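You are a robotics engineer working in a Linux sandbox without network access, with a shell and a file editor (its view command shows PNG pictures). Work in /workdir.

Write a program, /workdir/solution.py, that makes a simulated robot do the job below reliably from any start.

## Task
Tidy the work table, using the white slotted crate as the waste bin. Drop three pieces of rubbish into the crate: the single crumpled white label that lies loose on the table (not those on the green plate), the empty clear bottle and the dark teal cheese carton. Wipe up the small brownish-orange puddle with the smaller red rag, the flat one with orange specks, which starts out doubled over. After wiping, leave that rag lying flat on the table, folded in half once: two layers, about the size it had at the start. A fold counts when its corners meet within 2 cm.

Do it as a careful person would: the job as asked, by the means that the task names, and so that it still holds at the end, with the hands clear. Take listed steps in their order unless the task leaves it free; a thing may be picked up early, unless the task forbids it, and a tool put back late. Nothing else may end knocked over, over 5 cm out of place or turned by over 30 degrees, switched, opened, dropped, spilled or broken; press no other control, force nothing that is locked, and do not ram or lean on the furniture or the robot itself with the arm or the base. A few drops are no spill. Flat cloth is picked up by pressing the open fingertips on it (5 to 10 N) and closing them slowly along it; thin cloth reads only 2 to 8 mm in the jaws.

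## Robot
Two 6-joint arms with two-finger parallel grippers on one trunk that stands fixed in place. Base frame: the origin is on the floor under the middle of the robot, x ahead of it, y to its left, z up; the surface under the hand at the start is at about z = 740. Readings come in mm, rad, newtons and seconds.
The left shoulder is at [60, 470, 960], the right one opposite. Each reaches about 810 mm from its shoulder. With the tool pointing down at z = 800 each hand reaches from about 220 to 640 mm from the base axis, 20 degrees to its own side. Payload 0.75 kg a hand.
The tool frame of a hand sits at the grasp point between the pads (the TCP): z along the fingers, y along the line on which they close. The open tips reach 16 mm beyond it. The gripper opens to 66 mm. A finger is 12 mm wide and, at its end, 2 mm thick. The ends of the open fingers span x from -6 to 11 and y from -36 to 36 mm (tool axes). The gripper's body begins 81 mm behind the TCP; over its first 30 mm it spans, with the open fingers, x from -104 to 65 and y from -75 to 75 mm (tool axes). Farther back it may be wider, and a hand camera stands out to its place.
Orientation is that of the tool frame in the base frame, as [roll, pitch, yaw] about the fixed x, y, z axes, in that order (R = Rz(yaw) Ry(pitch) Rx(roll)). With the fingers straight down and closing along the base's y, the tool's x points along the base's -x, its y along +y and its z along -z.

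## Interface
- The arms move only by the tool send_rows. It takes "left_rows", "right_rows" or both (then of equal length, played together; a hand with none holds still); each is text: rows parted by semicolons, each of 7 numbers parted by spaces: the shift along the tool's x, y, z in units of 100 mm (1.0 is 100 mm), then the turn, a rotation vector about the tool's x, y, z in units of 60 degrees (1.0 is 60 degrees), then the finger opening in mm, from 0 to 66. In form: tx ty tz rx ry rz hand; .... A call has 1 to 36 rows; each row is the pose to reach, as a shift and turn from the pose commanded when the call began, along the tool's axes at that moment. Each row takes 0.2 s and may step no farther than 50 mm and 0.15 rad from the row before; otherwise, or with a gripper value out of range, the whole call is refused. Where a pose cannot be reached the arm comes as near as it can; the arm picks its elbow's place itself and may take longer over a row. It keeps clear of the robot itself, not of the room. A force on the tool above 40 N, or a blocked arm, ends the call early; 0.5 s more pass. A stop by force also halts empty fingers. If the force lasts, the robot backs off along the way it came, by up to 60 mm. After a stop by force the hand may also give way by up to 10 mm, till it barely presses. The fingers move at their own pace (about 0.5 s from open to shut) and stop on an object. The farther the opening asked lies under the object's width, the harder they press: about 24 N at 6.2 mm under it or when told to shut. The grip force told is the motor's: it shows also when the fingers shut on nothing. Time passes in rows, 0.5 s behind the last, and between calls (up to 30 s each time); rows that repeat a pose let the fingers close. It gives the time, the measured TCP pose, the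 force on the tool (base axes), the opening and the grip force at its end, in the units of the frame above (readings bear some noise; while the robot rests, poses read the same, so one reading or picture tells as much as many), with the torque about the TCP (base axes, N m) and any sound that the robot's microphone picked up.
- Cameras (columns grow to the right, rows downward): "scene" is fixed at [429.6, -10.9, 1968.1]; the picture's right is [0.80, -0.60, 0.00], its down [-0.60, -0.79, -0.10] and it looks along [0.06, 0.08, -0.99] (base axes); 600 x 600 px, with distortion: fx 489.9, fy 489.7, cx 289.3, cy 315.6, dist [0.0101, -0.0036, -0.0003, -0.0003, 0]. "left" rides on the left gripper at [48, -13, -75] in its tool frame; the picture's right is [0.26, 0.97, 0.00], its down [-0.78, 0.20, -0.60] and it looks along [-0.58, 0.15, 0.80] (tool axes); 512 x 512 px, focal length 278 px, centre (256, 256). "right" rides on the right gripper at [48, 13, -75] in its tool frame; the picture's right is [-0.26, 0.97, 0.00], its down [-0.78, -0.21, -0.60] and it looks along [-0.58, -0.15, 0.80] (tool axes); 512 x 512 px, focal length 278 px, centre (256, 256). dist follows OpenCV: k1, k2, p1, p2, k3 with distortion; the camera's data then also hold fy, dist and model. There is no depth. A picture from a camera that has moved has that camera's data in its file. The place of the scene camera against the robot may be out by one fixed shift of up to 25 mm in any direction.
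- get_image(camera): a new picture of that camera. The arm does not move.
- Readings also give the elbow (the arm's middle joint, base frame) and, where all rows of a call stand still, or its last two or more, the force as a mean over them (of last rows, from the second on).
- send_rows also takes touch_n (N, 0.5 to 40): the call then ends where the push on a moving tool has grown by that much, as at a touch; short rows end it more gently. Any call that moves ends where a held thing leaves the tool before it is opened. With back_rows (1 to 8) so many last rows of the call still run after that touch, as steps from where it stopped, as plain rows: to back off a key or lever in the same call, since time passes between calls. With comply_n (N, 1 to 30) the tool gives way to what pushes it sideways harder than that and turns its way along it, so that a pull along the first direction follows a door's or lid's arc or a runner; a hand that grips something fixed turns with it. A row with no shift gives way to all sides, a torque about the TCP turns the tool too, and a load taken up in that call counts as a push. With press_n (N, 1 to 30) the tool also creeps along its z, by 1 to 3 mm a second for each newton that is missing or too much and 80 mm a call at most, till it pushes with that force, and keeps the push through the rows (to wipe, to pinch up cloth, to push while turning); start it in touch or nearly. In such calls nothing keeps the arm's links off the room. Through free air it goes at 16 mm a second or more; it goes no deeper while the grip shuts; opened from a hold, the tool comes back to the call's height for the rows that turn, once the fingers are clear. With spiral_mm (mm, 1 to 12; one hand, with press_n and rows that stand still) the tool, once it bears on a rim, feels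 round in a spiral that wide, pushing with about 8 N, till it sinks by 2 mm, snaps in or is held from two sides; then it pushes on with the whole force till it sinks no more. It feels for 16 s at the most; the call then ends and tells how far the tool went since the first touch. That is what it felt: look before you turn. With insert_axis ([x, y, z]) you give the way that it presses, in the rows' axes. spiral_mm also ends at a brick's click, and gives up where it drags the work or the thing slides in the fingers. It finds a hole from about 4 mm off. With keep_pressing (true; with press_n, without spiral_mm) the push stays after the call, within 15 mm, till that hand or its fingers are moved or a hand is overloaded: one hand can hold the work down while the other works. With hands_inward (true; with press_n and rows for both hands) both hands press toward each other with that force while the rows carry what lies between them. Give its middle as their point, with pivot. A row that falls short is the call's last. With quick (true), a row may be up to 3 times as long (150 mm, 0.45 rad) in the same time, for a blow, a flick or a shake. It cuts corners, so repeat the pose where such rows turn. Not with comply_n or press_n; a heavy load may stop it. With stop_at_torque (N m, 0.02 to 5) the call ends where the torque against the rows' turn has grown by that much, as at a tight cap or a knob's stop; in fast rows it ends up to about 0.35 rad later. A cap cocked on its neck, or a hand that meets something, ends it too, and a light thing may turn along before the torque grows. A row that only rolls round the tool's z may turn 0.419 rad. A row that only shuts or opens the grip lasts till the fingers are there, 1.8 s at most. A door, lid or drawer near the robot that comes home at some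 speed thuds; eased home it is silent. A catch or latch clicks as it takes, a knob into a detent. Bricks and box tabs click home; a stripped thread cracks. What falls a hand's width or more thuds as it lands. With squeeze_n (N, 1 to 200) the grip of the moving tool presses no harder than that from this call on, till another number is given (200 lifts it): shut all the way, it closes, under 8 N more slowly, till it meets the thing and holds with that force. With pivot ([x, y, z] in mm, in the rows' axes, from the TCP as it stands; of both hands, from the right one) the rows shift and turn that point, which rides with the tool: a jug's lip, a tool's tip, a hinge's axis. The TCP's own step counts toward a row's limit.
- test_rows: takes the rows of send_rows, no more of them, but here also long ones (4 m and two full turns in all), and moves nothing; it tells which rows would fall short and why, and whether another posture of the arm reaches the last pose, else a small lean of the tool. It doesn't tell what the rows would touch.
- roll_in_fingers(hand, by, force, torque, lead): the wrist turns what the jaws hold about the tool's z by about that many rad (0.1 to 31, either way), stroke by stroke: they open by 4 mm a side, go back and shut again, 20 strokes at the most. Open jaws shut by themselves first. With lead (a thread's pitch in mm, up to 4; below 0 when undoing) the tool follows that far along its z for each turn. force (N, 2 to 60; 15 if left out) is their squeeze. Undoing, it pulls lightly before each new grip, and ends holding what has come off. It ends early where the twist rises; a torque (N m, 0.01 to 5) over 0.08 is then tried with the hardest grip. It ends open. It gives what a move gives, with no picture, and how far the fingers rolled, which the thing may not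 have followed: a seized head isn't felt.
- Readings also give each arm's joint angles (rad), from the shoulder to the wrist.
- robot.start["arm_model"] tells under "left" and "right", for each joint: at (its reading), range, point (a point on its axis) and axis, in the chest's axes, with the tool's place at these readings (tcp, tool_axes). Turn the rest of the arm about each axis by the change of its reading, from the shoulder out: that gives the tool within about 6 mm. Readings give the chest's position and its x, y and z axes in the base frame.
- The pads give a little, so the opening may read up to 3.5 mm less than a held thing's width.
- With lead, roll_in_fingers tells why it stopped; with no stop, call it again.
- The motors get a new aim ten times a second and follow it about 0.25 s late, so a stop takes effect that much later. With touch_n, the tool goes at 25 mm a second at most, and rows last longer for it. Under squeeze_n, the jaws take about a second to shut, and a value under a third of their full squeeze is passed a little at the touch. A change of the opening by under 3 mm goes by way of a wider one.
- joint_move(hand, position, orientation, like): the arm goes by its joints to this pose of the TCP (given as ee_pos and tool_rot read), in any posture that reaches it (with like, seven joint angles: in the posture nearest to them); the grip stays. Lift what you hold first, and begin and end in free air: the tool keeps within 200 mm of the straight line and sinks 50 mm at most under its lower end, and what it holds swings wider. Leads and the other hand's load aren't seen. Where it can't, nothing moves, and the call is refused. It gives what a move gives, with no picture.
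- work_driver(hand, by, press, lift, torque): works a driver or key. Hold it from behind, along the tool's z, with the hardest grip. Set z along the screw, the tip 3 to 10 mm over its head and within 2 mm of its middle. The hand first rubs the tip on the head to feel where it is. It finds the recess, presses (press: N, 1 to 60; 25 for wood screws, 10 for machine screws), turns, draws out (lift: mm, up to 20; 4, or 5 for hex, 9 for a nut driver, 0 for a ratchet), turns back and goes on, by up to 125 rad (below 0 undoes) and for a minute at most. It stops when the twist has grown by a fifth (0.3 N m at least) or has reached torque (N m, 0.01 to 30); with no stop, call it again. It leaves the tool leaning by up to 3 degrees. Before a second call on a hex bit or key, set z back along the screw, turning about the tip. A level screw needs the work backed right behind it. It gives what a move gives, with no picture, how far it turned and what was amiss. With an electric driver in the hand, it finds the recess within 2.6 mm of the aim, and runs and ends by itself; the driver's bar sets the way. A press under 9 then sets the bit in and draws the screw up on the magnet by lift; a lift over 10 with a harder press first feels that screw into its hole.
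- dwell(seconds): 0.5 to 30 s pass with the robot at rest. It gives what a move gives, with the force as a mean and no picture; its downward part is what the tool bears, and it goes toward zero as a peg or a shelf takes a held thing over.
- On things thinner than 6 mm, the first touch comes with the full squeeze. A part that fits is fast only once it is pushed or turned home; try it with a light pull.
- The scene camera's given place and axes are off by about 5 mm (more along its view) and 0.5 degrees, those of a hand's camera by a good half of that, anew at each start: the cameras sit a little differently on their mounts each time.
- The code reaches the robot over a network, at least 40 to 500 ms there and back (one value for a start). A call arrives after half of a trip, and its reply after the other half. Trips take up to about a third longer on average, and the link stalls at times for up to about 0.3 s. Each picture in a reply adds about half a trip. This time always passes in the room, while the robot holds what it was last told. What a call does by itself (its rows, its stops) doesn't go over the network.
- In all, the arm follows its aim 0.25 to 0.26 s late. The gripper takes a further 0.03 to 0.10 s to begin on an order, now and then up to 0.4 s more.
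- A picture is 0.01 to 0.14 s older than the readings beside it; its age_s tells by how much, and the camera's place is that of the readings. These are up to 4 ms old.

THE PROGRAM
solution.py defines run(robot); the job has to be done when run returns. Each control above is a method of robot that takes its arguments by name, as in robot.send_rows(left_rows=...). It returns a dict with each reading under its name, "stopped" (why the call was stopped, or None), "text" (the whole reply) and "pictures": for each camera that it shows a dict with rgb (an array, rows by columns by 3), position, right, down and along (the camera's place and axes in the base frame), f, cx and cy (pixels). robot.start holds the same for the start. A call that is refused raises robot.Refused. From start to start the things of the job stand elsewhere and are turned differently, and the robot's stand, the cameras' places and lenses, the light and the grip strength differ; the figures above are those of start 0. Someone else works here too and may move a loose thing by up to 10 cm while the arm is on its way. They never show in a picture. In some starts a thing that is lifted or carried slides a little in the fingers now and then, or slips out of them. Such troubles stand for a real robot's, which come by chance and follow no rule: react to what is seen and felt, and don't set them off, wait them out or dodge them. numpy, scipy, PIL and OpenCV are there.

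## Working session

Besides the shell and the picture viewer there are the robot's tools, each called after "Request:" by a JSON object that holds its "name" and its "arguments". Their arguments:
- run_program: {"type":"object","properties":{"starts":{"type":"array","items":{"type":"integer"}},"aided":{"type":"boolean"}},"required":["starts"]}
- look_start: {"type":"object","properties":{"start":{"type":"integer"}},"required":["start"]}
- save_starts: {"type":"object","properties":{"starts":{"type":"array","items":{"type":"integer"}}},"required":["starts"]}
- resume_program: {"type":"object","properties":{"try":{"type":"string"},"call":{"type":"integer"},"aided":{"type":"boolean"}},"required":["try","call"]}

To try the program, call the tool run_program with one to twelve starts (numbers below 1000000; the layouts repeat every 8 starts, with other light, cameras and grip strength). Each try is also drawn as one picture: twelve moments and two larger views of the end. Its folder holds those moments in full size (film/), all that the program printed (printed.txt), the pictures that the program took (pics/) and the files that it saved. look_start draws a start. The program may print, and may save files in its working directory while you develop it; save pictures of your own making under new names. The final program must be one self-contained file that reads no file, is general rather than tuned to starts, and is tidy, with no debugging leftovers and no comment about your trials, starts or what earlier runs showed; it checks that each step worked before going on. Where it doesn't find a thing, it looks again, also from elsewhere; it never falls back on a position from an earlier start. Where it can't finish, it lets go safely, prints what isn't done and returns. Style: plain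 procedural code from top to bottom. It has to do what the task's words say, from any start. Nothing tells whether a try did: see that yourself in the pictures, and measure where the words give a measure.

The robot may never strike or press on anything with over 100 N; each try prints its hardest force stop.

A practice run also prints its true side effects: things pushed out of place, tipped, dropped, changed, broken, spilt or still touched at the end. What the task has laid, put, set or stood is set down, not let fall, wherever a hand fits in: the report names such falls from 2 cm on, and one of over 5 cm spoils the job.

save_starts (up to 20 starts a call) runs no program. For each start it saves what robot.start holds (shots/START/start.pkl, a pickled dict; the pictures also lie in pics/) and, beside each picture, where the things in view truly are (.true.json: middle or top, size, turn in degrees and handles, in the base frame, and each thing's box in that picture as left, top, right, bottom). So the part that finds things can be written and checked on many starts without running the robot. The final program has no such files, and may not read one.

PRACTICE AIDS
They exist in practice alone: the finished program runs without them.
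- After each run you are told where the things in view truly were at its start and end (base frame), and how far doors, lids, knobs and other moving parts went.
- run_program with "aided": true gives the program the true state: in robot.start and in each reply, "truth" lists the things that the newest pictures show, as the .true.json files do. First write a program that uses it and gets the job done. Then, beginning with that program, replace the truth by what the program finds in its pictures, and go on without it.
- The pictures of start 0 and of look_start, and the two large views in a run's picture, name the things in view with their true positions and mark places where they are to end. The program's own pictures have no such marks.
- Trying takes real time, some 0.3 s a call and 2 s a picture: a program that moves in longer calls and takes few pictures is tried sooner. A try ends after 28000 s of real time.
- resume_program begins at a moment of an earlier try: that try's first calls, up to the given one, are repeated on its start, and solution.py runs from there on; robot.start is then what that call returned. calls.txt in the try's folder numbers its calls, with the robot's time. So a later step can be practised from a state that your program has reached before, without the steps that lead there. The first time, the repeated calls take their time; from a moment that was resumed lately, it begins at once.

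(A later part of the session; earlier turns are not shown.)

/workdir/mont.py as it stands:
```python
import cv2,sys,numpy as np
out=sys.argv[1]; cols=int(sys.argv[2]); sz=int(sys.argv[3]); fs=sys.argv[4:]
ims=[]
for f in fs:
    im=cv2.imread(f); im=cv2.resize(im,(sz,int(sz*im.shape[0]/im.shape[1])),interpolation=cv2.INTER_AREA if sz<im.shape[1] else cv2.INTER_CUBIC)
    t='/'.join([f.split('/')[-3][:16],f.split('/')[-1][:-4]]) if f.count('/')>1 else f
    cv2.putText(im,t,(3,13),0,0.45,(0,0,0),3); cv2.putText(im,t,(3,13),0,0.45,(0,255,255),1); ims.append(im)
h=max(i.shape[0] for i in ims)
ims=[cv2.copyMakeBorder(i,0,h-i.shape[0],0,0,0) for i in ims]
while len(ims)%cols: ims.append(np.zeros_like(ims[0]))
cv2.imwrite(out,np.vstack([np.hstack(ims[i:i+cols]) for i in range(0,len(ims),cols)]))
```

Request:
{"name": "run_program", "arguments": {"starts": [167,175,183,164,160,161,162,163,165,166], "aided": true}}

```text
start 167: the program ran to its end; ended at 302 s after 164 calls; force stops 0; side effects: none; picture: runs/040_start167/film.png
truly, at the start (base frame, mm): crumpled label middle [360.0, 200.0, 742.0], its own corners [[342.0, 220.0, 740.0], [338.0, 183.0, 742.0], [378.0, 180.0, 742.0], [382.0, 216.0, 740.0]], 100% lying open; slotted crate middle [760.0, 337.0, 812.0], turned -150.0 degrees; empty bottle middle [445.0, 132.0, 817.0], turned 116.0 degrees; cheese carton middle [320.0, 100.0, 757.0], turned -90.0 degrees; small rag middle [380.0, -20.0, 742.0], its own corners [[278.0, -24.0, 740.0], [300.0, -20.0, 743.0], [465.0, -64.0, 744.0], [446.0, -92.0, 740.0]], 69% lying open; white work table top [587.0, -84.0, 740.0], turned -90.0 degrees; bottle cap middle [445.0, 132.0, 888.0], turned 116.0 degrees; glue cap middle [461.0,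 -271.0, 753.0], turned -57.0 degrees; paper label middle [526.0, -175.0, 750.0], its own corners [[505.0, -192.0, 756.0], [510.0, -153.0, 756.0], [548.0, -157.0, 746.0], [543.0, -197.0, 745.0]], 100% lying open; paper label middle [542.0, -142.0, 751.0], its own corners [[557.0, -165.0, 745.0], [565.0, -126.0, 748.0], [528.0, -120.0, 762.0], [518.0, -157.0, 753.0]], 100% lying open; paper label middle [540.0, -152.0, 751.0], its own corners [[516.0, -141.0, 761.0], [552.0, -126.0, 752.0], [566.0, -163.0, 746.0], [528.0, -177.0, 749.0]], 100% lying open; paper label middle [537.0, -206.0, 748.0], its own corners [[516.0, -188.0, 753.0], [520.0, -228.0, 753.0], [559.0, -224.0, 746.0], [554.0, -184.0, 743.0]], 100% lying open; paper label middle [565.0, -163.0, 745.0], its own corners [[575.0, -189.0, 744.0], [591.0, -152.0, 744.0], [554.0, -137.0, 749.0], [539.0, -174.0, 748.0]], 100% lying open; paper label middle [545.0, -219.0, 748.0], its own corners [[521.0, -204.0, 751.0], [531.0, -243.0, 753.0], [569.0, -233.0, 746.0], [559.0, -194.0, 745.0]], 100% lying open; paper label middle [581.0, -115.0, 750.0], its own corners [[608.0, -107.0, 750.0], [573.0, -89.0, 759.0], [554.0, -123.0, 751.0], [589.0, -141.0, 743.0]], 100% lying open; paper label middle [554.0, -193.0, 745.0], its own corners [[566.0, -219.0, 744.0], [529.0, -205.0, 750.0], [543.0, -168.0, 746.0], [580.0, -182.0, 743.0]], 100% lying open
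truly, at the end (base frame, mm): crumpled label middle [764.0, 359.0, 751.0], its own corners [[773.0, 359.0, 769.0], [774.0, 374.0, 745.0], [746.0, 363.0, 759.0], [768.0, 342.0, 746.0]], 48% lying open; slotted crate middle [760.0, 337.0, 812.0], turned -150.0 degrees; empty bottle middle [715.0, 340.0, 769.0], turned -97.0 degrees; cheese carton middle [788.0, 427.0, 762.0], turned 1.0 degrees; small rag middle [331.0, -227.0, 743.0], its own corners [[234.0, -243.0, 742.0], [248.0, -240.0, 744.0], [415.0, -272.0, 744.0], [404.0, -283.0, 740.0]], 60% lying open; white work table top [587.0, -84.0, 740.0], turned -90.0 degrees; large rag middle [320.0, -520.0, 751.0], its own corners [[279.0, -423.0, 740.0], [336.0, -616.0, 740.0], [389.0, -596.0, 740.0], [337.0, -421.0, 740.0]], 43% lying open; paper strip middle [551.0, -431.0, 740.0], its own corners [[562.0, -424.0, 741.0], [522.0, -434.0, 740.0], [524.0, -441.0, 740.0], [578.0, -431.0, 741.0]], 100% lying open; glue cap middle [461.0, -271.0, 753.0], turned -57.0 degrees
TRUE [ 14.  -4.  11. -11.] = [14. 16.] top 758 open 0.6 calls 165 cpu 36

start 175: the program ran to its end; ended at 357 s after 197 calls; force stops 0; side effects: none; picture: runs/040_start175/film.png
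truly, at the start (base frame, mm): crumpled label middle [360.0, 200.0, 742.0], its own corners [[342.0, 220.0, 740.0], [338.0, 183.0, 742.0], [378.0, 180.0, 742.0], [382.0, 216.0, 740.0]], 100% lying open; slotted crate middle [760.0, 337.0, 812.0], turned -150.0 degrees; empty bottle middle [445.0, 132.0, 817.0], turned 116.0 degrees; cheese carton middle [320.0, 100.0, 757.0], turned -90.0 degrees; small rag middle [380.0, -20.0, 742.0], its own corners [[278.0, -24.0, 740.0], [300.0, -20.0, 743.0], [465.0, -64.0, 744.0], [446.0, -92.0, 740.0]], 69% lying open; white work table top [587.0, -84.0, 740.0], turned -90.0 degrees; bottle cap middle [445.0, 132.0, 888.0], turned 116.0 degrees; glue cap middle [461.0, -271.0, 753.0], turned -57.0 degrees; paper label middle [526.0, -175.0, 750.0], its own corners [[505.0, -192.0, 756.0], [510.0, -153.0, 756.0], [548.0, -157.0, 746.0], [543.0, -197.0, 745.0]], 100% lying open; paper label middle [542.0, -142.0, 751.0], its own corners [[557.0, -165.0, 745.0], [565.0, -126.0, 748.0], [528.0, -120.0, 762.0], [518.0, -157.0, 753.0]], 100% lying open; paper label middle [540.0, -152.0, 751.0], its own corners [[516.0, -141.0, 761.0], [552.0, -126.0, 752.0], [566.0, -163.0, 746.0], [528.0, -177.0, 749.0]], 100% lying open; paper label middle [537.0, -206.0, 748.0], its own corners [[516.0, -188.0, 753.0], [520.0, -228.0, 753.0], [559.0, -224.0, 746.0], [554.0, -184.0, 743.0]], 100% lying open; paper label middle [545.0, -219.0, 748.0], its own corners [[521.0, -204.0, 751.0], [531.0, -243.0, 753.0], [569.0, -233.0, 746.0], [559.0, -194.0, 745.0]], 100% lying open; paper label middle [554.0, -193.0, 745.0], its own corners [[566.0, -219.0, 744.0], [529.0, -205.0, 750.0], [543.0, -168.0, 746.0], [580.0, -182.0, 743.0]], 100% lying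 open; paper label middle [581.0, -115.0, 750.0], its own corners [[608.0, -107.0, 750.0], [573.0, -89.0, 759.0], [554.0, -123.0, 751.0], [589.0, -141.0, 743.0]], 100% lying open; paper label middle [567.0, -169.0, 746.0], its own corners [[545.0, -187.0, 746.0], [585.0, -191.0, 744.0], [589.0, -151.0, 745.0], [549.0, -148.0, 749.0]], 100% lying open
truly, at the end (base frame, mm): crumpled label middle [764.0, 351.0, 751.0], its own corners [[783.0, 343.0, 760.0], [770.0, 368.0, 750.0], [748.0, 354.0, 763.0], [759.0, 333.0, 745.0]], 58% lying open; slotted crate middle [760.0, 337.0, 812.0], turned -150.0 degrees; empty bottle middle [721.0, 312.0, 769.0], turned -97.0 degrees; cheese carton middle [785.0, 428.0, 762.0], turned -5.0 degrees; small rag middle [328.0, -232.0, 743.0], its own corners [[229.0, -242.0, 740.0], [249.0, -249.0, 743.0], [410.0, -282.0, 744.0], [403.0, -286.0, 740.0]], 58% lying open; white work table top [587.0, -84.0, 740.0], turned -90.0 degrees; large rag middle [320.0, -520.0, 751.0], its own corners [[279.0, -423.0, 740.0], [336.0, -616.0, 740.0], [389.0, -596.0, 740.0], [337.0, -421.0, 740.0]], 43% lying open; paper strip middle [551.0, -431.0, 740.0], its own corners [[562.0, -424.0, 741.0], [522.0, -434.0, 740.0], [524.0, -441.0, 740.0], [578.0, -431.0, 741.0]], 100% lying open; glue cap middle [461.0, -271.0, 753.0], turned -57.0 degrees
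TRUE [20.  6.  7. -4.] = [21.  9.] top 758 open 0.58 calls 198 cpu 41

start 183: the program ran to its end; ended at 344 s after 177 calls; force stops 0; side effects: none; picture: runs/040_start183/film.png
truly, at the start (base frame, mm): crumpled label middle [360.0, 200.0, 742.0], its own corners [[342.0, 220.0, 740.0], [338.0, 184.0, 742.0], [378.0, 180.0, 742.0], [382.0, 216.0, 740.0]], 100% lying open; slotted crate middle [760.0, 337.0, 812.0], turned -150.0 degrees; empty bottle middle [445.0, 132.0, 817.0], turned 116.0 degrees; cheese carton middle [320.0, 100.0, 757.0], turned -90.0 degrees; small rag middle [380.0, -20.0, 742.0], its own corners [[278.0, -24.0, 740.0], [300.0, -20.0, 743.0], [465.0, -64.0, 744.0], [446.0, -92.0, 740.0]], 69% lying open; white work table top [588.0, -83.0, 740.0], turned -90.0 degrees; bottle cap middle [445.0, 132.0, 888.0], turned 116.0 degrees; glue cap middle [461.0, -271.0, 753.0], turned -56.0 degrees; paper label middle [526.0, -175.0, 750.0], its own corners [[505.0, -192.0, 756.0], [510.0, -152.0, 756.0], [548.0, -157.0, 746.0], [543.0, -197.0, 745.0]], 100% lying open
truly, at the end (base frame, mm): slotted crate middle [760.0, 337.0, 812.0], turned -150.0 degrees; empty bottle middle [713.0, 343.0, 769.0], turned -95.0 degrees; cheese carton middle [793.0, 423.0, 762.0], turned -5.0 degrees; small rag middle [335.0, -227.0, 743.0], its own corners [[236.0, -225.0, 740.0], [249.0, -227.0, 742.0], [407.0, -290.0, 744.0], [402.0, -291.0, 740.0]], 60% lying open; white work table top [588.0, -83.0, 740.0], turned -90.0 degrees; large rag middle [320.0, -520.0, 751.0], its own corners [[279.0, -423.0, 740.0], [336.0, -616.0, 740.0], [389.0, -595.0, 740.0], [337.0, -420.0, 740.0]], 43% lying open; paper strip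 middle [551.0, -431.0, 740.0], its own corners [[562.0, -424.0, 741.0], [522.0, -434.0, 740.0], [524.0, -440.0, 740.0], [578.0, -431.0, 741.0]], 100% lying open; glue cap middle [461.0, -271.0, 753.0], turned -56.0 degrees
TRUE [13. -0.  5. -2.] = [13.  6.] top 754 open 0.6 calls 178 cpu 39

start 164: the program ran to its end; ended at 315 s after 166 calls; force stops 0; side effects: none; picture: runs/040_start164/film.png
truly, at the start (base frame, mm): crumpled label middle [360.0, 350.0, 742.0], its own corners [[342.0, 370.0, 740.0], [338.0, 334.0, 742.0], [378.0, 330.0, 742.0], [382.0, 366.0, 740.0]], 100% lying open; slotted crate middle [716.0, 372.0, 812.0], turned -90.0 degrees; empty bottle middle [411.0, 251.0, 817.0], turned 167.0 degrees; cheese carton middle [320.0, 250.0, 757.0], turned -90.0 degrees; small rag middle [380.0, 130.0, 742.0], its own corners [[278.0, 126.0, 740.0], [300.0, 130.0, 743.0], [465.0, 86.0, 744.0], [446.0, 58.0, 740.0]], 69% lying open; white work table top [588.0, 67.0, 740.0], turned -90.0 degrees; bottle cap middle [411.0, 251.0, 888.0], turned 167.0 degrees; glue cap middle [461.0, -121.0, 753.0], turned -56.0 degrees; paper label middle [526.0, -25.0, 750.0], its own corners [[505.0, -42.0, 756.0], [510.0, -2.0, 756.0], [548.0, -7.0, 746.0], [543.0, -47.0, 745.0]], 100% lying open; paper label middle [540.0, -1.0, 751.0], its own corners [[516.0, 9.0, 761.0], [552.0, 24.0, 752.0], [566.0, -12.0, 746.0], [528.0, -27.0, 749.0]], 100% lying open; paper label middle [542.0, 9.0, 751.0], its own corners [[557.0, -15.0, 745.0], [565.0, 24.0, 748.0], [528.0, 31.0, 762.0], [518.0, -7.0, 753.0]], 100% lying open; paper label middle [537.0, -56.0, 748.0], its own corners [[516.0, -38.0, 753.0], [520.0, -78.0, 753.0], [559.0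, -73.0, 746.0], [554.0, -34.0, 743.0]], 100% lying open; paper label middle [545.0, -68.0, 748.0], its own corners [[521.0, -54.0, 751.0], [531.0, -92.0, 753.0], [569.0, -83.0, 746.0], [559.0, -44.0, 745.0]], 100% lying open; paper label middle [554.0, -43.0, 745.0], its own corners [[566.0, -69.0, 744.0], [529.0, -55.0, 750.0], [543.0, -17.0, 746.0], [580.0, -32.0, 743.0]], 100% lying open; paper label middle [553.0, -82.0, 749.0], its own corners [[565.0, -57.0, 746.0], [528.0, -69.0, 752.0], [542.0, -106.0, 757.0], [578.0, -94.0, 746.0]], 100% lying open; paper label middle [556.0, -87.0, 748.0], its own corners [[583.0, -93.0, 744.0], [562.0, -60.0, 743.0], [529.0, -81.0, 751.0], [551.0, -115.0, 753.0]], 100% lying open
truly, at the end (base frame, mm): crumpled label middle [695.0, 321.0, 751.0], its own corners [[713.0, 324.0, 765.0], [695.0, 340.0, 748.0], [677.0, 313.0, 761.0], [706.0, 306.0, 747.0]], 57% lying open; slotted crate middle [716.0, 371.0, 812.0], turned -90.0 degrees; empty bottle middle [597.0, 350.0, 822.0], turned -173.0 degrees; cheese carton middle [628.0, 444.0, 762.0], turned -5.0 degrees; small rag middle [327.0, -78.0, 743.0], its own corners [[230.0, -84.0, 744.0], [241.0, -75.0, 742.0], [399.0, -137.0, 744.0], [394.0, -142.0, 740.0]], 60% lying open; white work table top [588.0, 67.0, 740.0], turned -90.0 degrees; large rag middle [320.0, -370.0, 751.0], its own corners [[279.0, -273.0, 740.0], [336.0, -466.0, 740.0], [389.0, -445.0, 740.0], [337.0, -270.0, 740.0]], 43% lying open; bottle cap middle [597.0, 350.0, 893.0], turned -173.0 degrees; paper strip middle [551.0, -281.0, 740.0], its own corners [[562.0, -274.0, 741.0], [522.0, -284.0, 740.0], [524.0, -290.0, 740.0], [578.0, -281.0, 741.0]], 100% lying open
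TRUE [ 10. -11.   4.  -6.] = [14.  8.] top 757 open 0.6 calls 167 cpu 37

start 160: the program ran to its end; ended at 372 s after 232 calls; force stops 0; side effects: none; picture: runs/040_start160/film.png
truly, at the start (base frame, mm): crumpled label middle [360.0, 200.0, 742.0], its own corners [[342.0, 220.0, 740.0], [338.0, 184.0, 742.0], [378.0, 180.0, 742.0], [382.0, 216.0, 740.0]], 100% lying open; slotted crate middle [785.0, 331.0, 812.0], turned -6.0 degrees; empty bottle middle [432.0, 248.0, 817.0], turned -44.0 degrees; cheese carton middle [320.0, 100.0, 757.0], turned -90.0 degrees; small rag middle [380.0, -20.0, 742.0], its own corners [[278.0, -24.0, 740.0], [300.0, -20.0, 743.0], [465.0, -64.0, 744.0], [446.0, -92.0, 740.0]], 69% lying open; white work table top [588.0, -83.0, 740.0], turned -90.0 degrees; bottle cap middle [432.0, 248.0, 888.0], turned -44.0 degrees; glue cap middle [461.0, -271.0, 753.0], turned -56.0 degrees; paper label middle [526.0, -175.0, 750.0], its own corners [[505.0, -192.0, 756.0], [510.0, -152.0, 756.0], [548.0, -157.0, 746.0], [543.0, -197.0, 745.0]], 100% lying open; paper label middle [542.0, -141.0, 751.0], its own corners [[557.0, -165.0, 745.0], [565.0, -126.0, 748.0], [528.0, -119.0, 762.0], [518.0, -157.0, 753.0]], 100% lying open; paper label middle [540.0, -151.0, 751.0], its own corners [[516.0, -141.0, 761.0], [552.0, -126.0, 752.0], [566.0, -162.0, 746.0], [528.0, -177.0, 749.0]], 100% lying open
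truly, at the end (base frame, mm): crumpled label middle [879.0, 395.0, 749.0], its own corners [[882.0, 412.0, 745.0], [896.0, 394.0, 756.0], [877.0, 373.0, 749.0], [871.0, 395.0, 751.0]], 59% lying open; slotted crate middle [784.0, 331.0, 812.0], turned -6.0 degrees; empty bottle middle [727.0, 283.0, 769.0], turned -105.0 degrees; cheese carton middle [817.0, 414.0, 766.0], turned 1.0 degrees; small rag middle [330.0, -226.0, 743.0], its own corners [[231.0, -228.0, 740.0], [245.0, -229.0, 742.0], [407.0, -284.0, 744.0], [399.0, -288.0, 740.0]], 61% lying open; white work table top [588.0, -83.0, 740.0], turned -90.0 degrees; large rag middle [320.0, -520.0, 751.0], its own corners [[279.0, -423.0, 740.0], [336.0, -616.0, 740.0], [389.0, -595.0, 740.0], [337.0, -420.0, 740.0]], 43% lying open; paper strip middle [551.0, -431.0, 740.0], its own corners [[562.0, -424.0, 741.0], [522.0, -434.0, 740.0], [524.0, -440.0, 740.0], [578.0, -431.0, 741.0]], 100% lying open; glue cap middle [461.0, -271.0, 753.0], turned -56.0 degrees
Not done: binning the label: the label is neither on the table nor to be seen in the crate
TRUE [14. -1.  7. -5.] = [14. 10.] top 755 open 0.61 calls 233 cpu 50

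start 161: the program ran to its end; ended at 277 s after 167 calls; force stops 0; side effects: none; picture: runs/040_start161/film.png
truly, at the start (base frame, mm): crumpled label middle [360.0, 250.0, 742.0], its own corners [[342.0, 270.0, 740.0], [338.0, 233.0, 742.0], [378.0, 230.0, 742.0], [382.0, 266.0, 740.0]], 100% lying open; slotted crate middle [785.0, 295.0, 812.0], turned -91.0 degrees; empty bottle middle [426.0, 203.0, 817.0], turned -29.0 degrees; cheese carton middle [320.0, 150.0, 757.0], turned -90.0 degrees; small rag middle [380.0, 30.0, 742.0], its own corners [[278.0, 26.0, 740.0], [300.0, 30.0, 743.0], [465.0, -14.0, 744.0], [446.0, -42.0, 740.0]], 69% lying open; white work table top [587.0, -34.0, 740.0], turned -90.0 degrees; bottle cap middle [426.0, 203.0, 888.0], turned -29.0 degrees; glue cap middle [461.0, -221.0, 753.0], turned -57.0 degrees; paper label middle [526.0, -125.0, 750.0], its own corners [[505.0, -142.0, 756.0], [510.0, -103.0, 756.0], [548.0, -107.0, 746.0], [543.0, -147.0, 745.0]], 100% lying open; paper label middle [540.0, -102.0, 751.0], its own corners [[516.0, -91.0, 761.0], [552.0, -76.0, 752.0], [566.0, -113.0, 746.0], [528.0, -127.0, 749.0]], 100% lying open; paper label middle [542.0, -92.0, 751.0], its own corners [[557.0, -115.0, 745.0], [565.0, -76.0, 748.0], [528.0, -70.0, 762.0], [518.0, -107.0, 753.0]], 100% lying open; paper label middle [537.0, -156.0, 748.0], its own corners [[516.0, -138.0, 753.0], [520.0, -178.0, 753.0], [559.0, -174.0, 746.0], [554.0, -134.0, 743.0]], 100% lying open; paper label middle [545.0, -169.0, 748.0], its own corners [[521.0, -154.0, 751.0], [531.0, -193.0, 753.0], [569.0, -183.0, 746.0], [559.0, -144.0, 745.0]], 100% lying open; paper label middle [554.0, -143.0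, 745.0], its own corners [[566.0, -169.0, 744.0], [529.0, -155.0, 750.0], [543.0, -118.0, 746.0], [580.0, -132.0, 743.0]], 100% lying open; paper label middle [565.0, -113.0, 745.0], its own corners [[575.0, -139.0, 744.0], [591.0, -102.0, 744.0], [554.0, -87.0, 749.0], [539.0, -124.0, 748.0]], 100% lying open; paper label middle [567.0, -119.0, 746.0], its own corners [[545.0, -137.0, 746.0], [585.0, -141.0, 744.0], [589.0, -101.0, 745.0], [549.0, -98.0, 749.0]], 100% lying open
truly, at the end (base frame, mm): crumpled label middle [777.0, 341.0, 752.0], its own corners [[790.0, 334.0, 761.0], [786.0, 355.0, 745.0], [758.0, 346.0, 756.0], [779.0, 322.0, 751.0]], 50% lying open; slotted crate middle [785.0, 295.0, 812.0], turned -91.0 degrees; empty bottle middle [675.0, 315.0, 769.0], turned -148.0 degrees; cheese carton middle [787.0, 370.0, 774.0], turned 4.0 degrees; small rag middle [328.0, -177.0, 743.0], its own corners [[229.0, -185.0, 740.0], [243.0, -185.0, 742.0], [407.0, -231.0, 744.0], [401.0, -234.0, 740.0]], 60% lying open; white work table top [587.0, -34.0, 740.0], turned -90.0 degrees; large rag middle [320.0, -470.0, 751.0], its own corners [[279.0, -373.0, 740.0], [336.0, -566.0, 740.0], [389.0, -546.0, 740.0], [337.0, -371.0, 740.0]], 43% lying open; paper strip middle [551.0, -381.0, 740.0], its own corners [[562.0, -374.0, 741.0], [522.0, -384.0, 740.0], [524.0, -391.0, 740.0], [578.0, -381.0, 741.0]], 100% lying open; glue cap middle [461.0, -221.0, 753.0], turned -57.0 degrees; bottle cap middle [636.0, 375.0, 769.0], turned -148.0 degrees
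TRUE [14. -1.  6. -4.] = [14.  8.] top 756 open 0.6 calls 168 cpu 36

start 162: the program ran to its end; ended at 402 s after 207 calls; force stops 0; side effects: none; picture: runs/040_start162/film.png
truly, at the start (base frame, mm): crumpled label middle [360.0, 250.0, 742.0], its own corners [[342.0, 270.0, 740.0], [338.0, 233.0, 742.0], [378.0, 230.0, 742.0], [382.0, 266.0, 740.0]], 100% lying open; slotted crate middle [751.0, 270.0, 812.0], turned 91.0 degrees; empty bottle middle [428.0, 197.0, 817.0], turned -171.0 degrees; cheese carton middle [320.0, 150.0, 757.0], turned -90.0 degrees; small rag middle [380.0, 30.0, 742.0], its own corners [[278.0, 26.0, 740.0], [300.0, 30.0, 743.0], [465.0, -14.0, 744.0], [446.0, -42.0, 740.0]], 69% lying open; white work table top [587.0, -34.0, 740.0], turned -90.0 degrees; bottle cap middle [428.0, 197.0, 888.0], turned -171.0 degrees; glue cap middle [461.0, -221.0, 753.0], turned -57.0 degrees; paper label middle [526.0, -125.0, 750.0], its own corners [[505.0, -142.0, 756.0], [510.0, -103.0, 756.0], [548.0, -107.0, 746.0], [543.0, -147.0, 745.0]], 100% lying open; paper label middle [540.0, -102.0, 751.0], its own corners [[516.0, -91.0, 761.0], [552.0, -76.0, 752.0], [566.0, -113.0, 746.0], [528.0, -127.0, 749.0]], 100% lying open; paper label middle [542.0, -92.0, 751.0], its own corners [[557.0, -115.0, 745.0], [565.0, -76.0, 748.0], [528.0, -70.0, 762.0], [518.0, -107.0, 753.0]], 100% lying open; paper label middle [537.0, -156.0, 748.0], its own corners [[516.0, -138.0, 753.0], [520.0, -178.0, 753.0], [559.0, -174.0, 746.0], [554.0, -134.0, 743.0]], 100% lying open; paper label middle [545.0, -169.0, 748.0], its own corners [[521.0, -154.0, 751.0], [531.0, -193.0, 753.0], [569.0, -183.0, 746.0], [559.0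, -144.0, 745.0]], 100% lying open; paper label middle [554.0, -143.0, 745.0], its own corners [[566.0, -169.0, 744.0], [529.0, -155.0, 750.0], [543.0, -118.0, 746.0], [580.0, -132.0, 743.0]], 100% lying open; paper label middle [565.0, -113.0, 745.0], its own corners [[575.0, -139.0, 744.0], [591.0, -102.0, 744.0], [554.0, -87.0, 749.0], [539.0, -124.0, 748.0]], 100% lying open; paper label middle [567.0, -119.0, 746.0], its own corners [[545.0, -137.0, 746.0], [585.0, -141.0, 744.0], [589.0, -101.0, 745.0], [549.0, -98.0, 749.0]], 100% lying open
truly, at the end (base frame, mm): crumpled label middle [702.0, 233.0, 751.0], its own corners [[717.0, 231.0, 763.0], [706.0, 253.0, 751.0], [679.0, 236.0, 757.0], [702.0, 210.0, 752.0]], 73% lying open; slotted crate middle [751.0, 270.0, 812.0], turned 91.0 degrees; empty bottle middle [632.0, 323.0, 822.0], turned -151.0 degrees; cheese carton middle [808.0, 368.0, 762.0], turned -9.0 degrees; small rag middle [322.0, -170.0, 744.0], its own corners [[225.0, -179.0, 741.0], [237.0, -172.0, 742.0], [400.0, -223.0, 744.0], [388.0, -234.0, 740.0]], 60% lying open; white work table top [587.0, -34.0, 740.0], turned -90.0 degrees; large rag middle [320.0, -470.0, 751.0], its own corners [[279.0, -373.0, 740.0], [336.0, -566.0, 740.0], [389.0, -546.0, 740.0], [337.0, -371.0, 740.0]], 43% lying open; paper strip middle [551.0, -381.0, 740.0], its own corners [[562.0, -374.0, 741.0], [522.0, -384.0, 740.0], [524.0, -391.0, 740.0], [578.0, -381.0, 741.0]], 100% lying open; bottle cap middle [632.0, 323.0, 893.0], turned -151.0 degrees; glue cap middle [461.0, -221.0, 753.0], turned -57.0 degrees
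TRUE [ 11.  -9.  10. -12.] = [14. 17.] top 762 open 0.6 calls 208 cpu 39

start 163: the program ran to its end; ended at 334 s after 180 calls; force stops 0; side effects: none; picture: runs/040_start163/film.png
truly, at the start (base frame, mm): crumpled label middle [360.0, 200.0, 742.0], its own corners [[342.0, 220.0, 740.0], [338.0, 183.0, 742.0], [378.0, 180.0, 742.0], [382.0, 216.0, 740.0]], 100% lying open; slotted crate middle [751.0, 328.0, 812.0], turned -99.0 degrees; empty bottle middle [443.0, 228.0, 817.0], turned -32.0 degrees; cheese carton middle [320.0, 100.0, 757.0], turned -90.0 degrees; small rag middle [380.0, -20.0, 742.0], its own corners [[278.0, -24.0, 740.0], [300.0, -20.0, 743.0], [465.0, -64.0, 744.0], [446.0, -92.0, 740.0]], 69% lying open; white work table top [587.0, -84.0, 740.0], turned -90.0 degrees; bottle cap middle [443.0, 228.0, 888.0], turned -32.0 degrees; glue cap middle [461.0, -271.0, 753.0], turned -57.0 degrees; paper label middle [526.0, -175.0, 750.0], its own corners [[505.0, -192.0, 756.0], [510.0, -153.0, 756.0], [548.0, -157.0, 746.0], [543.0, -197.0, 745.0]], 100% lying open; paper label middle [542.0, -142.0, 751.0], its own corners [[557.0, -165.0, 745.0], [565.0, -126.0, 748.0], [528.0, -120.0, 762.0], [518.0, -157.0, 753.0]], 100% lying open; paper label middle [540.0, -152.0, 751.0], its own corners [[516.0, -141.0, 761.0], [552.0, -126.0, 752.0], [566.0, -163.0, 746.0], [528.0, -177.0, 749.0]], 100% lying open; paper label middle [537.0, -206.0, 748.0], its own corners [[516.0, -188.0, 753.0], [520.0, -228.0, 753.0], [559.0, -224.0, 746.0], [554.0, -184.0, 743.0]], 100% lying open; paper label middle [545.0, -219.0, 748.0], its own corners [[521.0, -204.0, 751.0], [531.0, -243.0, 753.0], [569.0, -233.0, 746.0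], [559.0, -194.0, 745.0]], 100% lying open; paper label middle [565.0, -163.0, 745.0], its own corners [[575.0, -189.0, 744.0], [591.0, -152.0, 744.0], [554.0, -137.0, 749.0], [539.0, -174.0, 748.0]], 100% lying open; paper label middle [554.0, -193.0, 745.0], its own corners [[566.0, -219.0, 744.0], [529.0, -205.0, 750.0], [543.0, -168.0, 746.0], [580.0, -182.0, 743.0]], 100% lying open; paper label middle [581.0, -115.0, 750.0], its own corners [[608.0, -107.0, 750.0], [573.0, -89.0, 759.0], [554.0, -123.0, 751.0], [589.0, -141.0, 743.0]], 100% lying open
truly, at the end (base frame, mm): crumpled label middle [751.0, 369.0, 749.0], its own corners [[770.0, 354.0, 747.0], [770.0, 380.0, 746.0], [733.0, 382.0, 750.0], [733.0, 354.0, 755.0]], 79% lying open; slotted crate middle [751.0, 328.0, 812.0], turned -99.0 degrees; empty bottle middle [643.0, 288.0, 822.0], turned -46.0 degrees; cheese carton middle [810.0, 238.0, 762.0], turned -17.0 degrees; small rag middle [331.0, -228.0, 743.0], its own corners [[233.0, -229.0, 740.0], [246.0, -229.0, 743.0], [407.0, -286.0, 744.0], [396.0, -291.0, 740.0]], 60% lying open; white work table top [587.0, -84.0, 740.0], turned -90.0 degrees; large rag middle [320.0, -520.0, 751.0], its own corners [[279.0, -423.0, 740.0], [336.0, -616.0, 740.0], [389.0, -596.0, 740.0], [337.0, -421.0, 740.0]], 43% lying open; paper strip middle [551.0, -431.0, 740.0], its own corners [[562.0, -424.0, 741.0], [522.0, -434.0, 740.0], [524.0, -441.0, 740.0], [578.0, -431.0, 741.0]], 100% lying open; glue cap middle [461.0, -271.0, 753.0], turned -57.0 degrees; bottle cap middle [643.0, 288.0, 893.0], turned -46.0 degrees
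TRUE [13. -2. 10. -7.] = [13. 13.] top 756 open 0.6 calls 181 cpu 38

start 165: the program ran to its end; ended at 739 s after 378 calls; force stops 0; side effects: none; picture: runs/040_start165/film.png
truly, at the start (base frame, mm): crumpled label middle [360.0, 200.0, 742.0], its own corners [[342.0, 220.0, 740.0], [338.0, 183.0, 742.0], [378.0, 180.0, 742.0], [382.0, 216.0, 740.0]], 100% lying open; slotted crate middle [708.0, 359.0, 812.0], turned -61.0 degrees; empty bottle middle [521.0, 8.0, 817.0], turned 78.0 degrees; cheese carton middle [320.0, 100.0, 757.0], turned -90.0 degrees; small rag middle [380.0, -20.0, 742.0], its own corners [[278.0, -24.0, 740.0], [300.0, -20.0, 743.0], [465.0, -64.0, 744.0], [446.0, -92.0, 740.0]], 69% lying open; white work table top [587.0, -84.0, 740.0], turned -90.0 degrees; bottle cap middle [521.0, 8.0, 888.0], turned 78.0 degrees; glue cap middle [461.0, -271.0, 753.0], turned -57.0 degrees; paper label middle [526.0, -175.0, 750.0], its own corners [[505.0, -192.0, 756.0], [510.0, -153.0, 756.0], [548.0, -157.0, 746.0], [543.0, -197.0, 745.0]], 100% lying open; paper label middle [542.0, -142.0, 751.0], its own corners [[557.0, -165.0, 745.0], [565.0, -126.0, 748.0], [528.0, -120.0, 762.0], [518.0, -157.0, 753.0]], 100% lying open; paper label middle [540.0, -152.0, 751.0], its own corners [[516.0, -141.0, 761.0], [552.0, -126.0, 752.0], [566.0, -163.0, 746.0], [528.0, -177.0, 749.0]], 100% lying open; paper label middle [537.0, -206.0, 748.0], its own corners [[516.0, -188.0, 753.0], [520.0, -228.0, 753.0], [559.0, -224.0, 746.0], [554.0, -184.0, 743.0]], 100% lying open; paper label middle [545.0, -219.0, 748.0], its own corners [[521.0, -204.0, 751.0], [531.0, -243.0, 753.0], [569.0, -233.0, 746.0], [559.0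, -194.0, 745.0]], 100% lying open; paper label middle [554.0, -193.0, 745.0], its own corners [[566.0, -219.0, 744.0], [529.0, -205.0, 750.0], [543.0, -168.0, 746.0], [580.0, -182.0, 743.0]], 100% lying open; paper label middle [581.0, -115.0, 750.0], its own corners [[608.0, -107.0, 750.0], [573.0, -89.0, 759.0], [554.0, -123.0, 751.0], [589.0, -141.0, 743.0]], 100% lying open; paper label middle [567.0, -169.0, 746.0], its own corners [[545.0, -187.0, 746.0], [585.0, -191.0, 744.0], [589.0, -151.0, 745.0], [549.0, -148.0, 749.0]], 100% lying open
truly, at the end (base frame, mm): crumpled label middle [728.0, 382.0, 749.0], its own corners [[744.0, 364.0, 749.0], [749.0, 389.0, 745.0], [713.0, 398.0, 752.0], [707.0, 372.0, 749.0]], 74% lying open; slotted crate middle [708.0, 359.0, 812.0], turned -61.0 degrees; empty bottle middle [653.0, 298.0, 769.0], turned -90.0 degrees; cheese carton middle [767.0, 441.0, 762.0], turned 12.0 degrees; small rag middle [324.0, -248.0, 743.0], its own corners [[230.0, -276.0, 740.0], [245.0, -267.0, 744.0], [409.0, -280.0, 757.0], [391.0, -301.0, 748.0]], 56% lying open; white work table top [587.0, -84.0, 740.0], turned -90.0 degrees; large rag middle [320.0, -520.0, 751.0], its own corners [[279.0, -423.0, 740.0], [336.0, -616.0, 740.0], [389.0, -596.0, 740.0], [337.0, -421.0, 740.0]], 43% lying open; paper strip middle [551.0, -431.0, 740.0], its own corners [[562.0, -424.0, 741.0], [522.0, -434.0, 740.0], [524.0, -441.0, 740.0], [578.0, -431.0, 741.0]], 100% lying open; glue cap middle [461.0, -271.0, 753.0], turned -57.0 degrees
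Not done: folding the rag: the corners of the rag are 16 and 19 mm apart
TRUE [ 15.  -8.  19. -20.] = [18. 29.] top 757 open 0.56 calls 379 cpu 57

start 166: the program ran to its end; ended at 281 s after 161 calls; force stops 0; side effects: none; picture: runs/040_start166/film.png
truly, at the start (base frame, mm): crumpled label middle [360.0, 250.0, 742.0], its own corners [[342.0, 270.0, 740.0], [338.0, 233.0, 742.0], [378.0, 230.0, 742.0], [382.0, 266.0, 740.0]], 100% lying open; slotted crate middle [762.0, 375.0, 812.0], turned 119.0 degrees; empty bottle middle [436.0, 212.0, 817.0], turned 24.0 degrees; cheese carton middle [320.0, 150.0, 757.0], turned -90.0 degrees; small rag middle [380.0, 30.0, 742.0], its own corners [[278.0, 26.0, 740.0], [300.0, 30.0, 743.0], [465.0, -14.0, 744.0], [446.0, -42.0, 740.0]], 69% lying open; white work table top [587.0, -34.0, 740.0], turned -90.0 degrees; bottle cap middle [436.0, 212.0, 888.0], turned 24.0 degrees; paper label middle [526.0, -125.0, 750.0], its own corners [[505.0, -142.0, 756.0], [510.0, -103.0, 756.0], [548.0, -107.0, 746.0], [543.0, -147.0, 745.0]], 100% lying open; glue cap middle [461.0, -221.0, 753.0], turned -57.0 degrees; paper label middle [542.0, -92.0, 751.0], its own corners [[557.0, -115.0, 745.0], [565.0, -76.0, 748.0], [528.0, -70.0, 762.0], [518.0, -107.0, 753.0]], 100% lying open; paper label middle [540.0, -102.0, 751.0], its own corners [[516.0, -91.0, 761.0], [552.0, -76.0, 752.0], [566.0, -113.0, 746.0], [528.0, -127.0, 749.0]], 100% lying open; paper label middle [537.0, -156.0, 748.0], its own corners [[516.0, -138.0, 753.0], [520.0, -178.0, 753.0], [559.0, -174.0, 746.0], [554.0, -134.0, 743.0]], 100% lying open; paper label middle [565.0, -113.0, 745.0], its own corners [[575.0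, -139.0, 744.0], [591.0, -102.0, 744.0], [554.0, -87.0, 749.0], [539.0, -124.0, 748.0]], 100% lying open; paper label middle [581.0, -65.0, 750.0], its own corners [[608.0, -57.0, 750.0], [573.0, -39.0, 759.0], [554.0, -73.0, 751.0], [589.0, -91.0, 743.0]], 100% lying open; paper label middle [545.0, -169.0, 748.0], its own corners [[521.0, -154.0, 751.0], [531.0, -193.0, 753.0], [569.0, -183.0, 746.0], [559.0, -144.0, 745.0]], 100% lying open; paper label middle [554.0, -143.0, 745.0], its own corners [[566.0, -169.0, 744.0], [529.0, -155.0, 750.0], [543.0, -118.0, 746.0], [580.0, -132.0, 743.0]], 100% lying open
truly, at the end (base frame, mm): crumpled label middle [758.0, 304.0, 752.0], its own corners [[775.0, 308.0, 757.0], [754.0, 322.0, 747.0], [743.0, 299.0, 764.0], [767.0, 288.0, 745.0]], 50% lying open; slotted crate middle [762.0, 375.0, 812.0], turned 119.0 degrees; empty bottle middle [652.0, 352.0, 822.0], turned 48.0 degrees; cheese carton middle [810.0, 406.0, 762.0], turned 2.0 degrees; small rag middle [331.0, -178.0, 743.0], its own corners [[233.0, -183.0, 742.0], [246.0, -182.0, 744.0], [405.0, -238.0, 744.0], [400.0, -240.0, 740.0]], 60% lying open; white work table top [587.0, -34.0, 740.0], turned -90.0 degrees; large rag middle [320.0, -470.0, 751.0], its own corners [[279.0, -373.0, 740.0], [336.0, -566.0, 740.0], [389.0, -546.0, 740.0], [337.0, -371.0, 740.0]], 43% lying open; paper strip middle [551.0, -381.0, 740.0], its own corners [[562.0, -374.0, 741.0], [522.0, -384.0, 740.0], [524.0, -391.0, 740.0], [578.0, -381.0, 741.0]], 100% lying open; bottle cap middle [652.0, 352.0, 893.0], turned 48.0 degrees; glue cap middle [461.0, -221.0, 753.0], turned -57.0 degrees
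TRUE [13. -3.  5. -3.] = [13.  7.] top 755 open 0.6 calls 162 cpu 38
```

```bash
cd /workdir; for r in runs/040*; do echo "$r: $(grep -h 'shut(left\|label_stayed\|gained' $r/note.txt | sed 's/.*shut(left.*\] w/w/; s/.*label_stayed(left) ->/stay/; s/.*crate_has_gained(\(.\).*-> \(.\).*/\1\2/' | tr '\n' ' ') $(grep -h 'calibrate(right' $r/note.txt | sed 's/.*None//')"; grep -h "inset\|shut(right\|marks_now" $r/note.txt | sed 's/.*inset(right) ->//; s/.*shut(right.*\] w/ w/; s/.*seen \(\[[^]]*\]\).* = \(\[[^]]*\]\) top \([0-9]*\).*/ S\1 T\2 \3\n/' | tr -d '\n' | sed 's/ g \([0-9]*\)\.[0-9]/ g\1/g; s/\] \(7[0-9][0-9]\)/] \1\n/g; s/\. / /g; s/\.\]/]/g'; done
```

```text
runs/040_start160: w 1.5 g 12.5 lF lF bT cT   [-1.2 -0.6 -0. ] [-7.4  3.4 -0.2]
 9.1  w 1.1 g26 S[13  8] T[14 10] 755
runs/040_start161: w 1.4 g 32.3 lT bT cT   [ 1.3  2.4 -0. ] [-2.4  0.1  6.8]
 9.7  w 1.0 g33 S[15 10] T[14  8] 756
runs/040_start162: w 0.0 g 20.9 stay True  w 1.1 g 27.2 lT bT cT   [-0.4 -3.4 -0. ] [-4.7 -1.4  0.6]
 11.6  8.8  w 0.8 g27 S[15 15] T[14 17] 762
runs/040_start163: w 1.4 g 33.4 lT bT cT   [-1.7 -1.9 -0. ] [-0.9 -0.2 -1. ]
 10.1  w 1.2 g33 S[14 12] T[13 13] 756
runs/040_start164: w 3.1 g 3.4 lT bT cT   [-1.1  0.4 -0. ] [-2.2 -3.7  2.9]
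 10.4  w 1.4 g17 S[16  9] T[14  8] 757
runs/040_start165: w 1.4 g 32.8 lT bT cT   [-0.5 -0.9 -0. ] [-0.   4.5  2.2]
 10.5  w 1.6 g32 S[21 39] T[21 36] 752
 11.5  10.8  w 1.6 g33 S[17 23] T[20 38] 757
 13.7  8.8  w 1.8 g29 S[16 26] T[18 38] 755
 10.9  9.4  w 1.8 g32 S[17 21] T[19 36] 756
 11.7  8.8  w 1.8 g33 S[17 23] T[19 33] 755
 10.3  w 2.1 g33 S[16 22] T[17 35] 756
 9.3  w 1.8 g32 S[17 19] T[18 31] 757
 11.1  11.1  9.1  w 1.8 g33 S[16 19] T[18 29] 757
runs/040_start166: w 1.5 g 27.8 lT bT cT   [ 0.8 -0.4  0. ] [-1.1  0.9  4. ]
 10.7  w 1.1 g19 S[14  3] T[13  7] 755
runs/040_start167: w 1.4 g 32.7 lT bT cT   [1.5 1.5 0. ] [ 0.7 -2.8  3.6]
 10.0  w 1.3 g32 S[15 15] T[14 16] 758
runs/040_start175: w 0.0 g 16.9 stay True  w 1.5 g 22.0 lT bT cT   [1.8 1.5 0. ] [-7.2 -3.5  3.7]
 9.4  w 1.1 g22 S[20  9] T[22 13] 754
 10.1  w 1.1 g0 S[17  6] T[21  9] 758
runs/040_start183: w 0.0 g 15.4 stay True  w 1.7 g 20.1 lT bT cT   [1.3 1.3 0. ] [-2.1 -2.2  2.5]
 10.2  w 1.4 g20 S[12  4] T[13  6] 754
```

```bash
cd /workdir && cat pv2.py rv.py; grep -n "shut(right\|inset" runs/040_start165/note.txt | cut -c1-100 | head -8; python fp.py runs/040_start165 runs/040_start175 | grep -v " shut \| pull " | head -24
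```

```text
# usage: pv2.py run... -> picture before every pinch, fingertips marked, edge traced
from off import *
ims=[]
for run in sys.argv[1:]:
    L=pickle.load(open(run+'/log.pkl','rb'))
    Is=[i for i,r in enumerate(L) if 'press_n' in r['args'] and 'right_rows' in r['args'] and float(r['args']['right_rows'].split()[-1])==0 and float(r['args']['right_rows'].split(';')[0].split()[-1])>12][:4]
    M=None
    for i,v,T in replay(run,'right'):
        if M is None and STATE['right']['mount'].any(): find_fingertips(v); M=STATE['right']['mount'].copy()
        if i+1 not in Is: continue
        STATE['right']['mount']=M; I=i+1; w=width('right')
        A=STATE['right']['twist']@v['tool']; tips=v['tcp']+TIP*A[:,2]; d=A[:,1]*(1 if A[1,1]<0 else -1); o=d[:2]/length(d[:2])
        W=dict(v,colours=v['whole'].copy()); hide_fingers(W,w)
        g=plot(tips[:2],(38,26),.3,bearing(d)+90); C=from_above(dict(v,colours=v['whole']),g,743); R=C[...,0]; med=np.nanmedian(R[redness(C)>.4]); im=img(np.dstack([(R/med-.35)/1.1]*3),255); im[~(redness(C)>.25)]=(120,60,0)
        for s in(-1,1): cv2.polylines(im,[cell(g,[tips[:2]+s*w/2*d[:2]+a*A[:2,0] for a in(-6,6)])],False,(0,255,0))




        ims.append(tag(im,'%s w%.1f g%d'%(run[5:].replace('_start',':'),L[I]['right_grip_width'],L[I]['right_grip_force'])))
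sheet(ims,5)
# usage: rv.py run... -> overhead ortho views of the rag with true corners
from off import *
ims=[]; n=int(sys.argv[1])
for run in sys.argv[2:]:
    W=[(i,v,T,dict(STATE['right'])) for i,v,T in replay(run,'right') if v['tcp'][2]>900 and 'small rag' in T]
    c0=np.array(W[0][2]['small rag']['centre']); W=[w for w in W if length(np.array(w[2]['small rag']['centre'])-c0)>100 and length(w[1]['tcp'][:2]-w[2]['small rag']['centre'][:2])<60] or W
    K=[]; 
    for w in W:
        c=np.array(w[2]['small rag']['own_corners'])
        if K and abs(c-K[-1][0]).max()<2.5: K[-1]=(c,w)
        else: K.append((c,w))
    c=K[0][0]; a=bearing(c[3]-c[0])+11; m=c[:,:2].mean(0)-12*heading(a-90)
    for c,(i,v,T,arm) in K[1:][:n]:
        STATE['right']=arm; g=plot(m,[128,66],.6,a); C=from_above(v,g,743); R=np.nan_to_num(C[...,0]); med=np.median(R[redness(C)>.5]); im=img(np.dstack([(R/med-.45)/.85]*3),255); im[~(redness(C)>.3)]=(120,60,0)
        for k,p in enumerate(cell(g,c[:,:2])): cv2.circle(im,tuple(p),2,(0,0,255),-1); cv2.putText(im,str(k),tuple(p+4),0,.4,(0,255,255))
        ims.append(tag(im,'%s:%d gaps %s top %d'%(run[5:],i,np.linalg.norm(c[[1,2]]-c[[0,3]],axis=1).round(),T['small rag']['top_z'])))
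sheet(ims,3)
46:150 t299 inset(right) -> 10.5 
48:151 t303 shut(right 3) -> None at [ 316.3 -219.2  758.1] w 1.6 g 32.9
53:173 t342 inset(right) -> 11.5 
55:184 t359 inset(right) -> 10.8 
57:185 t364 shut(right 3) -> None at [ 335.1 -237.2  758. ] w 1.6 g 33.3
62:208 t403 inset(right) -> 13.7 
64:223 t426 inset(right) -> 8.8 
66:224 t430 shut(right 3) -> None at [ 268.3 -265.3  758.3] w 1.8 g 29.1
040_start165 151 at [94. 39.] w 1.6 path -4,8,10 -7,13,9 -9,14,8
     free [  5.  42.  -1.  35.  -6. -12.  -3.  -9.] z [2. 2. 7. 0.] top 752.0
040_start165 185 at [121.  43.] w 1.6 path -7,10,11 -11,15,8 -12,18,8 -14,19,7
     free [-11.  14. -13.  14. -13.  25. -22.  22.] z [ 0.  5. 14.  0.] top 757.0
040_start165 224 at [63. 48.] w 1.8 path 
     free [-0.  1. -0.  1.  2. -4.  3. -2.] z [ 2.  4. 13.  0.] top 755.0
040_start165 256 at [181.  57.] w 1.8 path 
     free [ 2. -1.  3. -1. -0.  2.  2.  1.] z [ 0.  4. 16.  0.] top 756.0
040_start165 286 at [180.  61.] w 1.8 path 
     free [ 2. -2.  2. -2.  2.  4.  1.  2.] z [ 0.  4. 15.  7.] top 755.0
040_start165 305 at [65. 46.] w 2.1 path 
     free [ 0.  0. -3. -2.  1. -0. -1.  1.] z [ 0.  3. 16.  6.] top 756.0
040_start165 324 at [151.  51.] w 1.8 path 
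     free [ 4.  3.  4.  3.  0.  4.  2. -0.] z [ 0.  4. 17.  7.] top 757.0
040_start165 365 at [150.  53.] w 1.8 path 
     free [ 4.  4.  3.  4. -0.  1.  3.  1.] z [ 0.  4. 17.  8.] top 757.0
040_start175 167 at [95. 37.] w 1.1 path -3,7,10 -5,13,9 -6,14,8 -7,15,7
     free [ 0. 11.  2. 20. -5. 22. -0. -1.] z [0. 3. 4. 0.] top 754.0
040_start175 189 at [118.  47.] w 1.1 path 
     free [-2. -2. -3.  2. -2.  8.  0.  4.] z [0. 3. 4. 0.] top 758.0
```

```bash
cd /workdir && sed -i 's/>12\]\[:4\]/>12][:NP]/; s/^ims=\[\]/ims=[]; import os; NP=int(os.environ.get("NP",4))/' pv2.py && NP=2 python pv2.py runs/040_start165 runs/040_start175 runs/040_start163 runs/040_start166 runs/040_start161 runs/040_start160 runs/040_start167 runs/040_start164 && cp v/a.png v/b.png && python rv.py 3 runs/040_start165 runs/040_start175 && python mont.py v/c.png 1 1300 v/b.png v/a.png 2>/dev/null; python - <<'E'
import cv2,numpy as np
a,b=cv2.imread('/workdir/v/b.png'),cv2.imread('/workdir/v/a.png'); w=max(a.shape[1],b.shape[1])
cv2.imwrite('/workdir/v/c.png',np.vstack([cv2.copyMakeBorder(x,0,0,0,w-x.shape[1],0) for x in (a,b)]))
E
```

```text
(no output)
```

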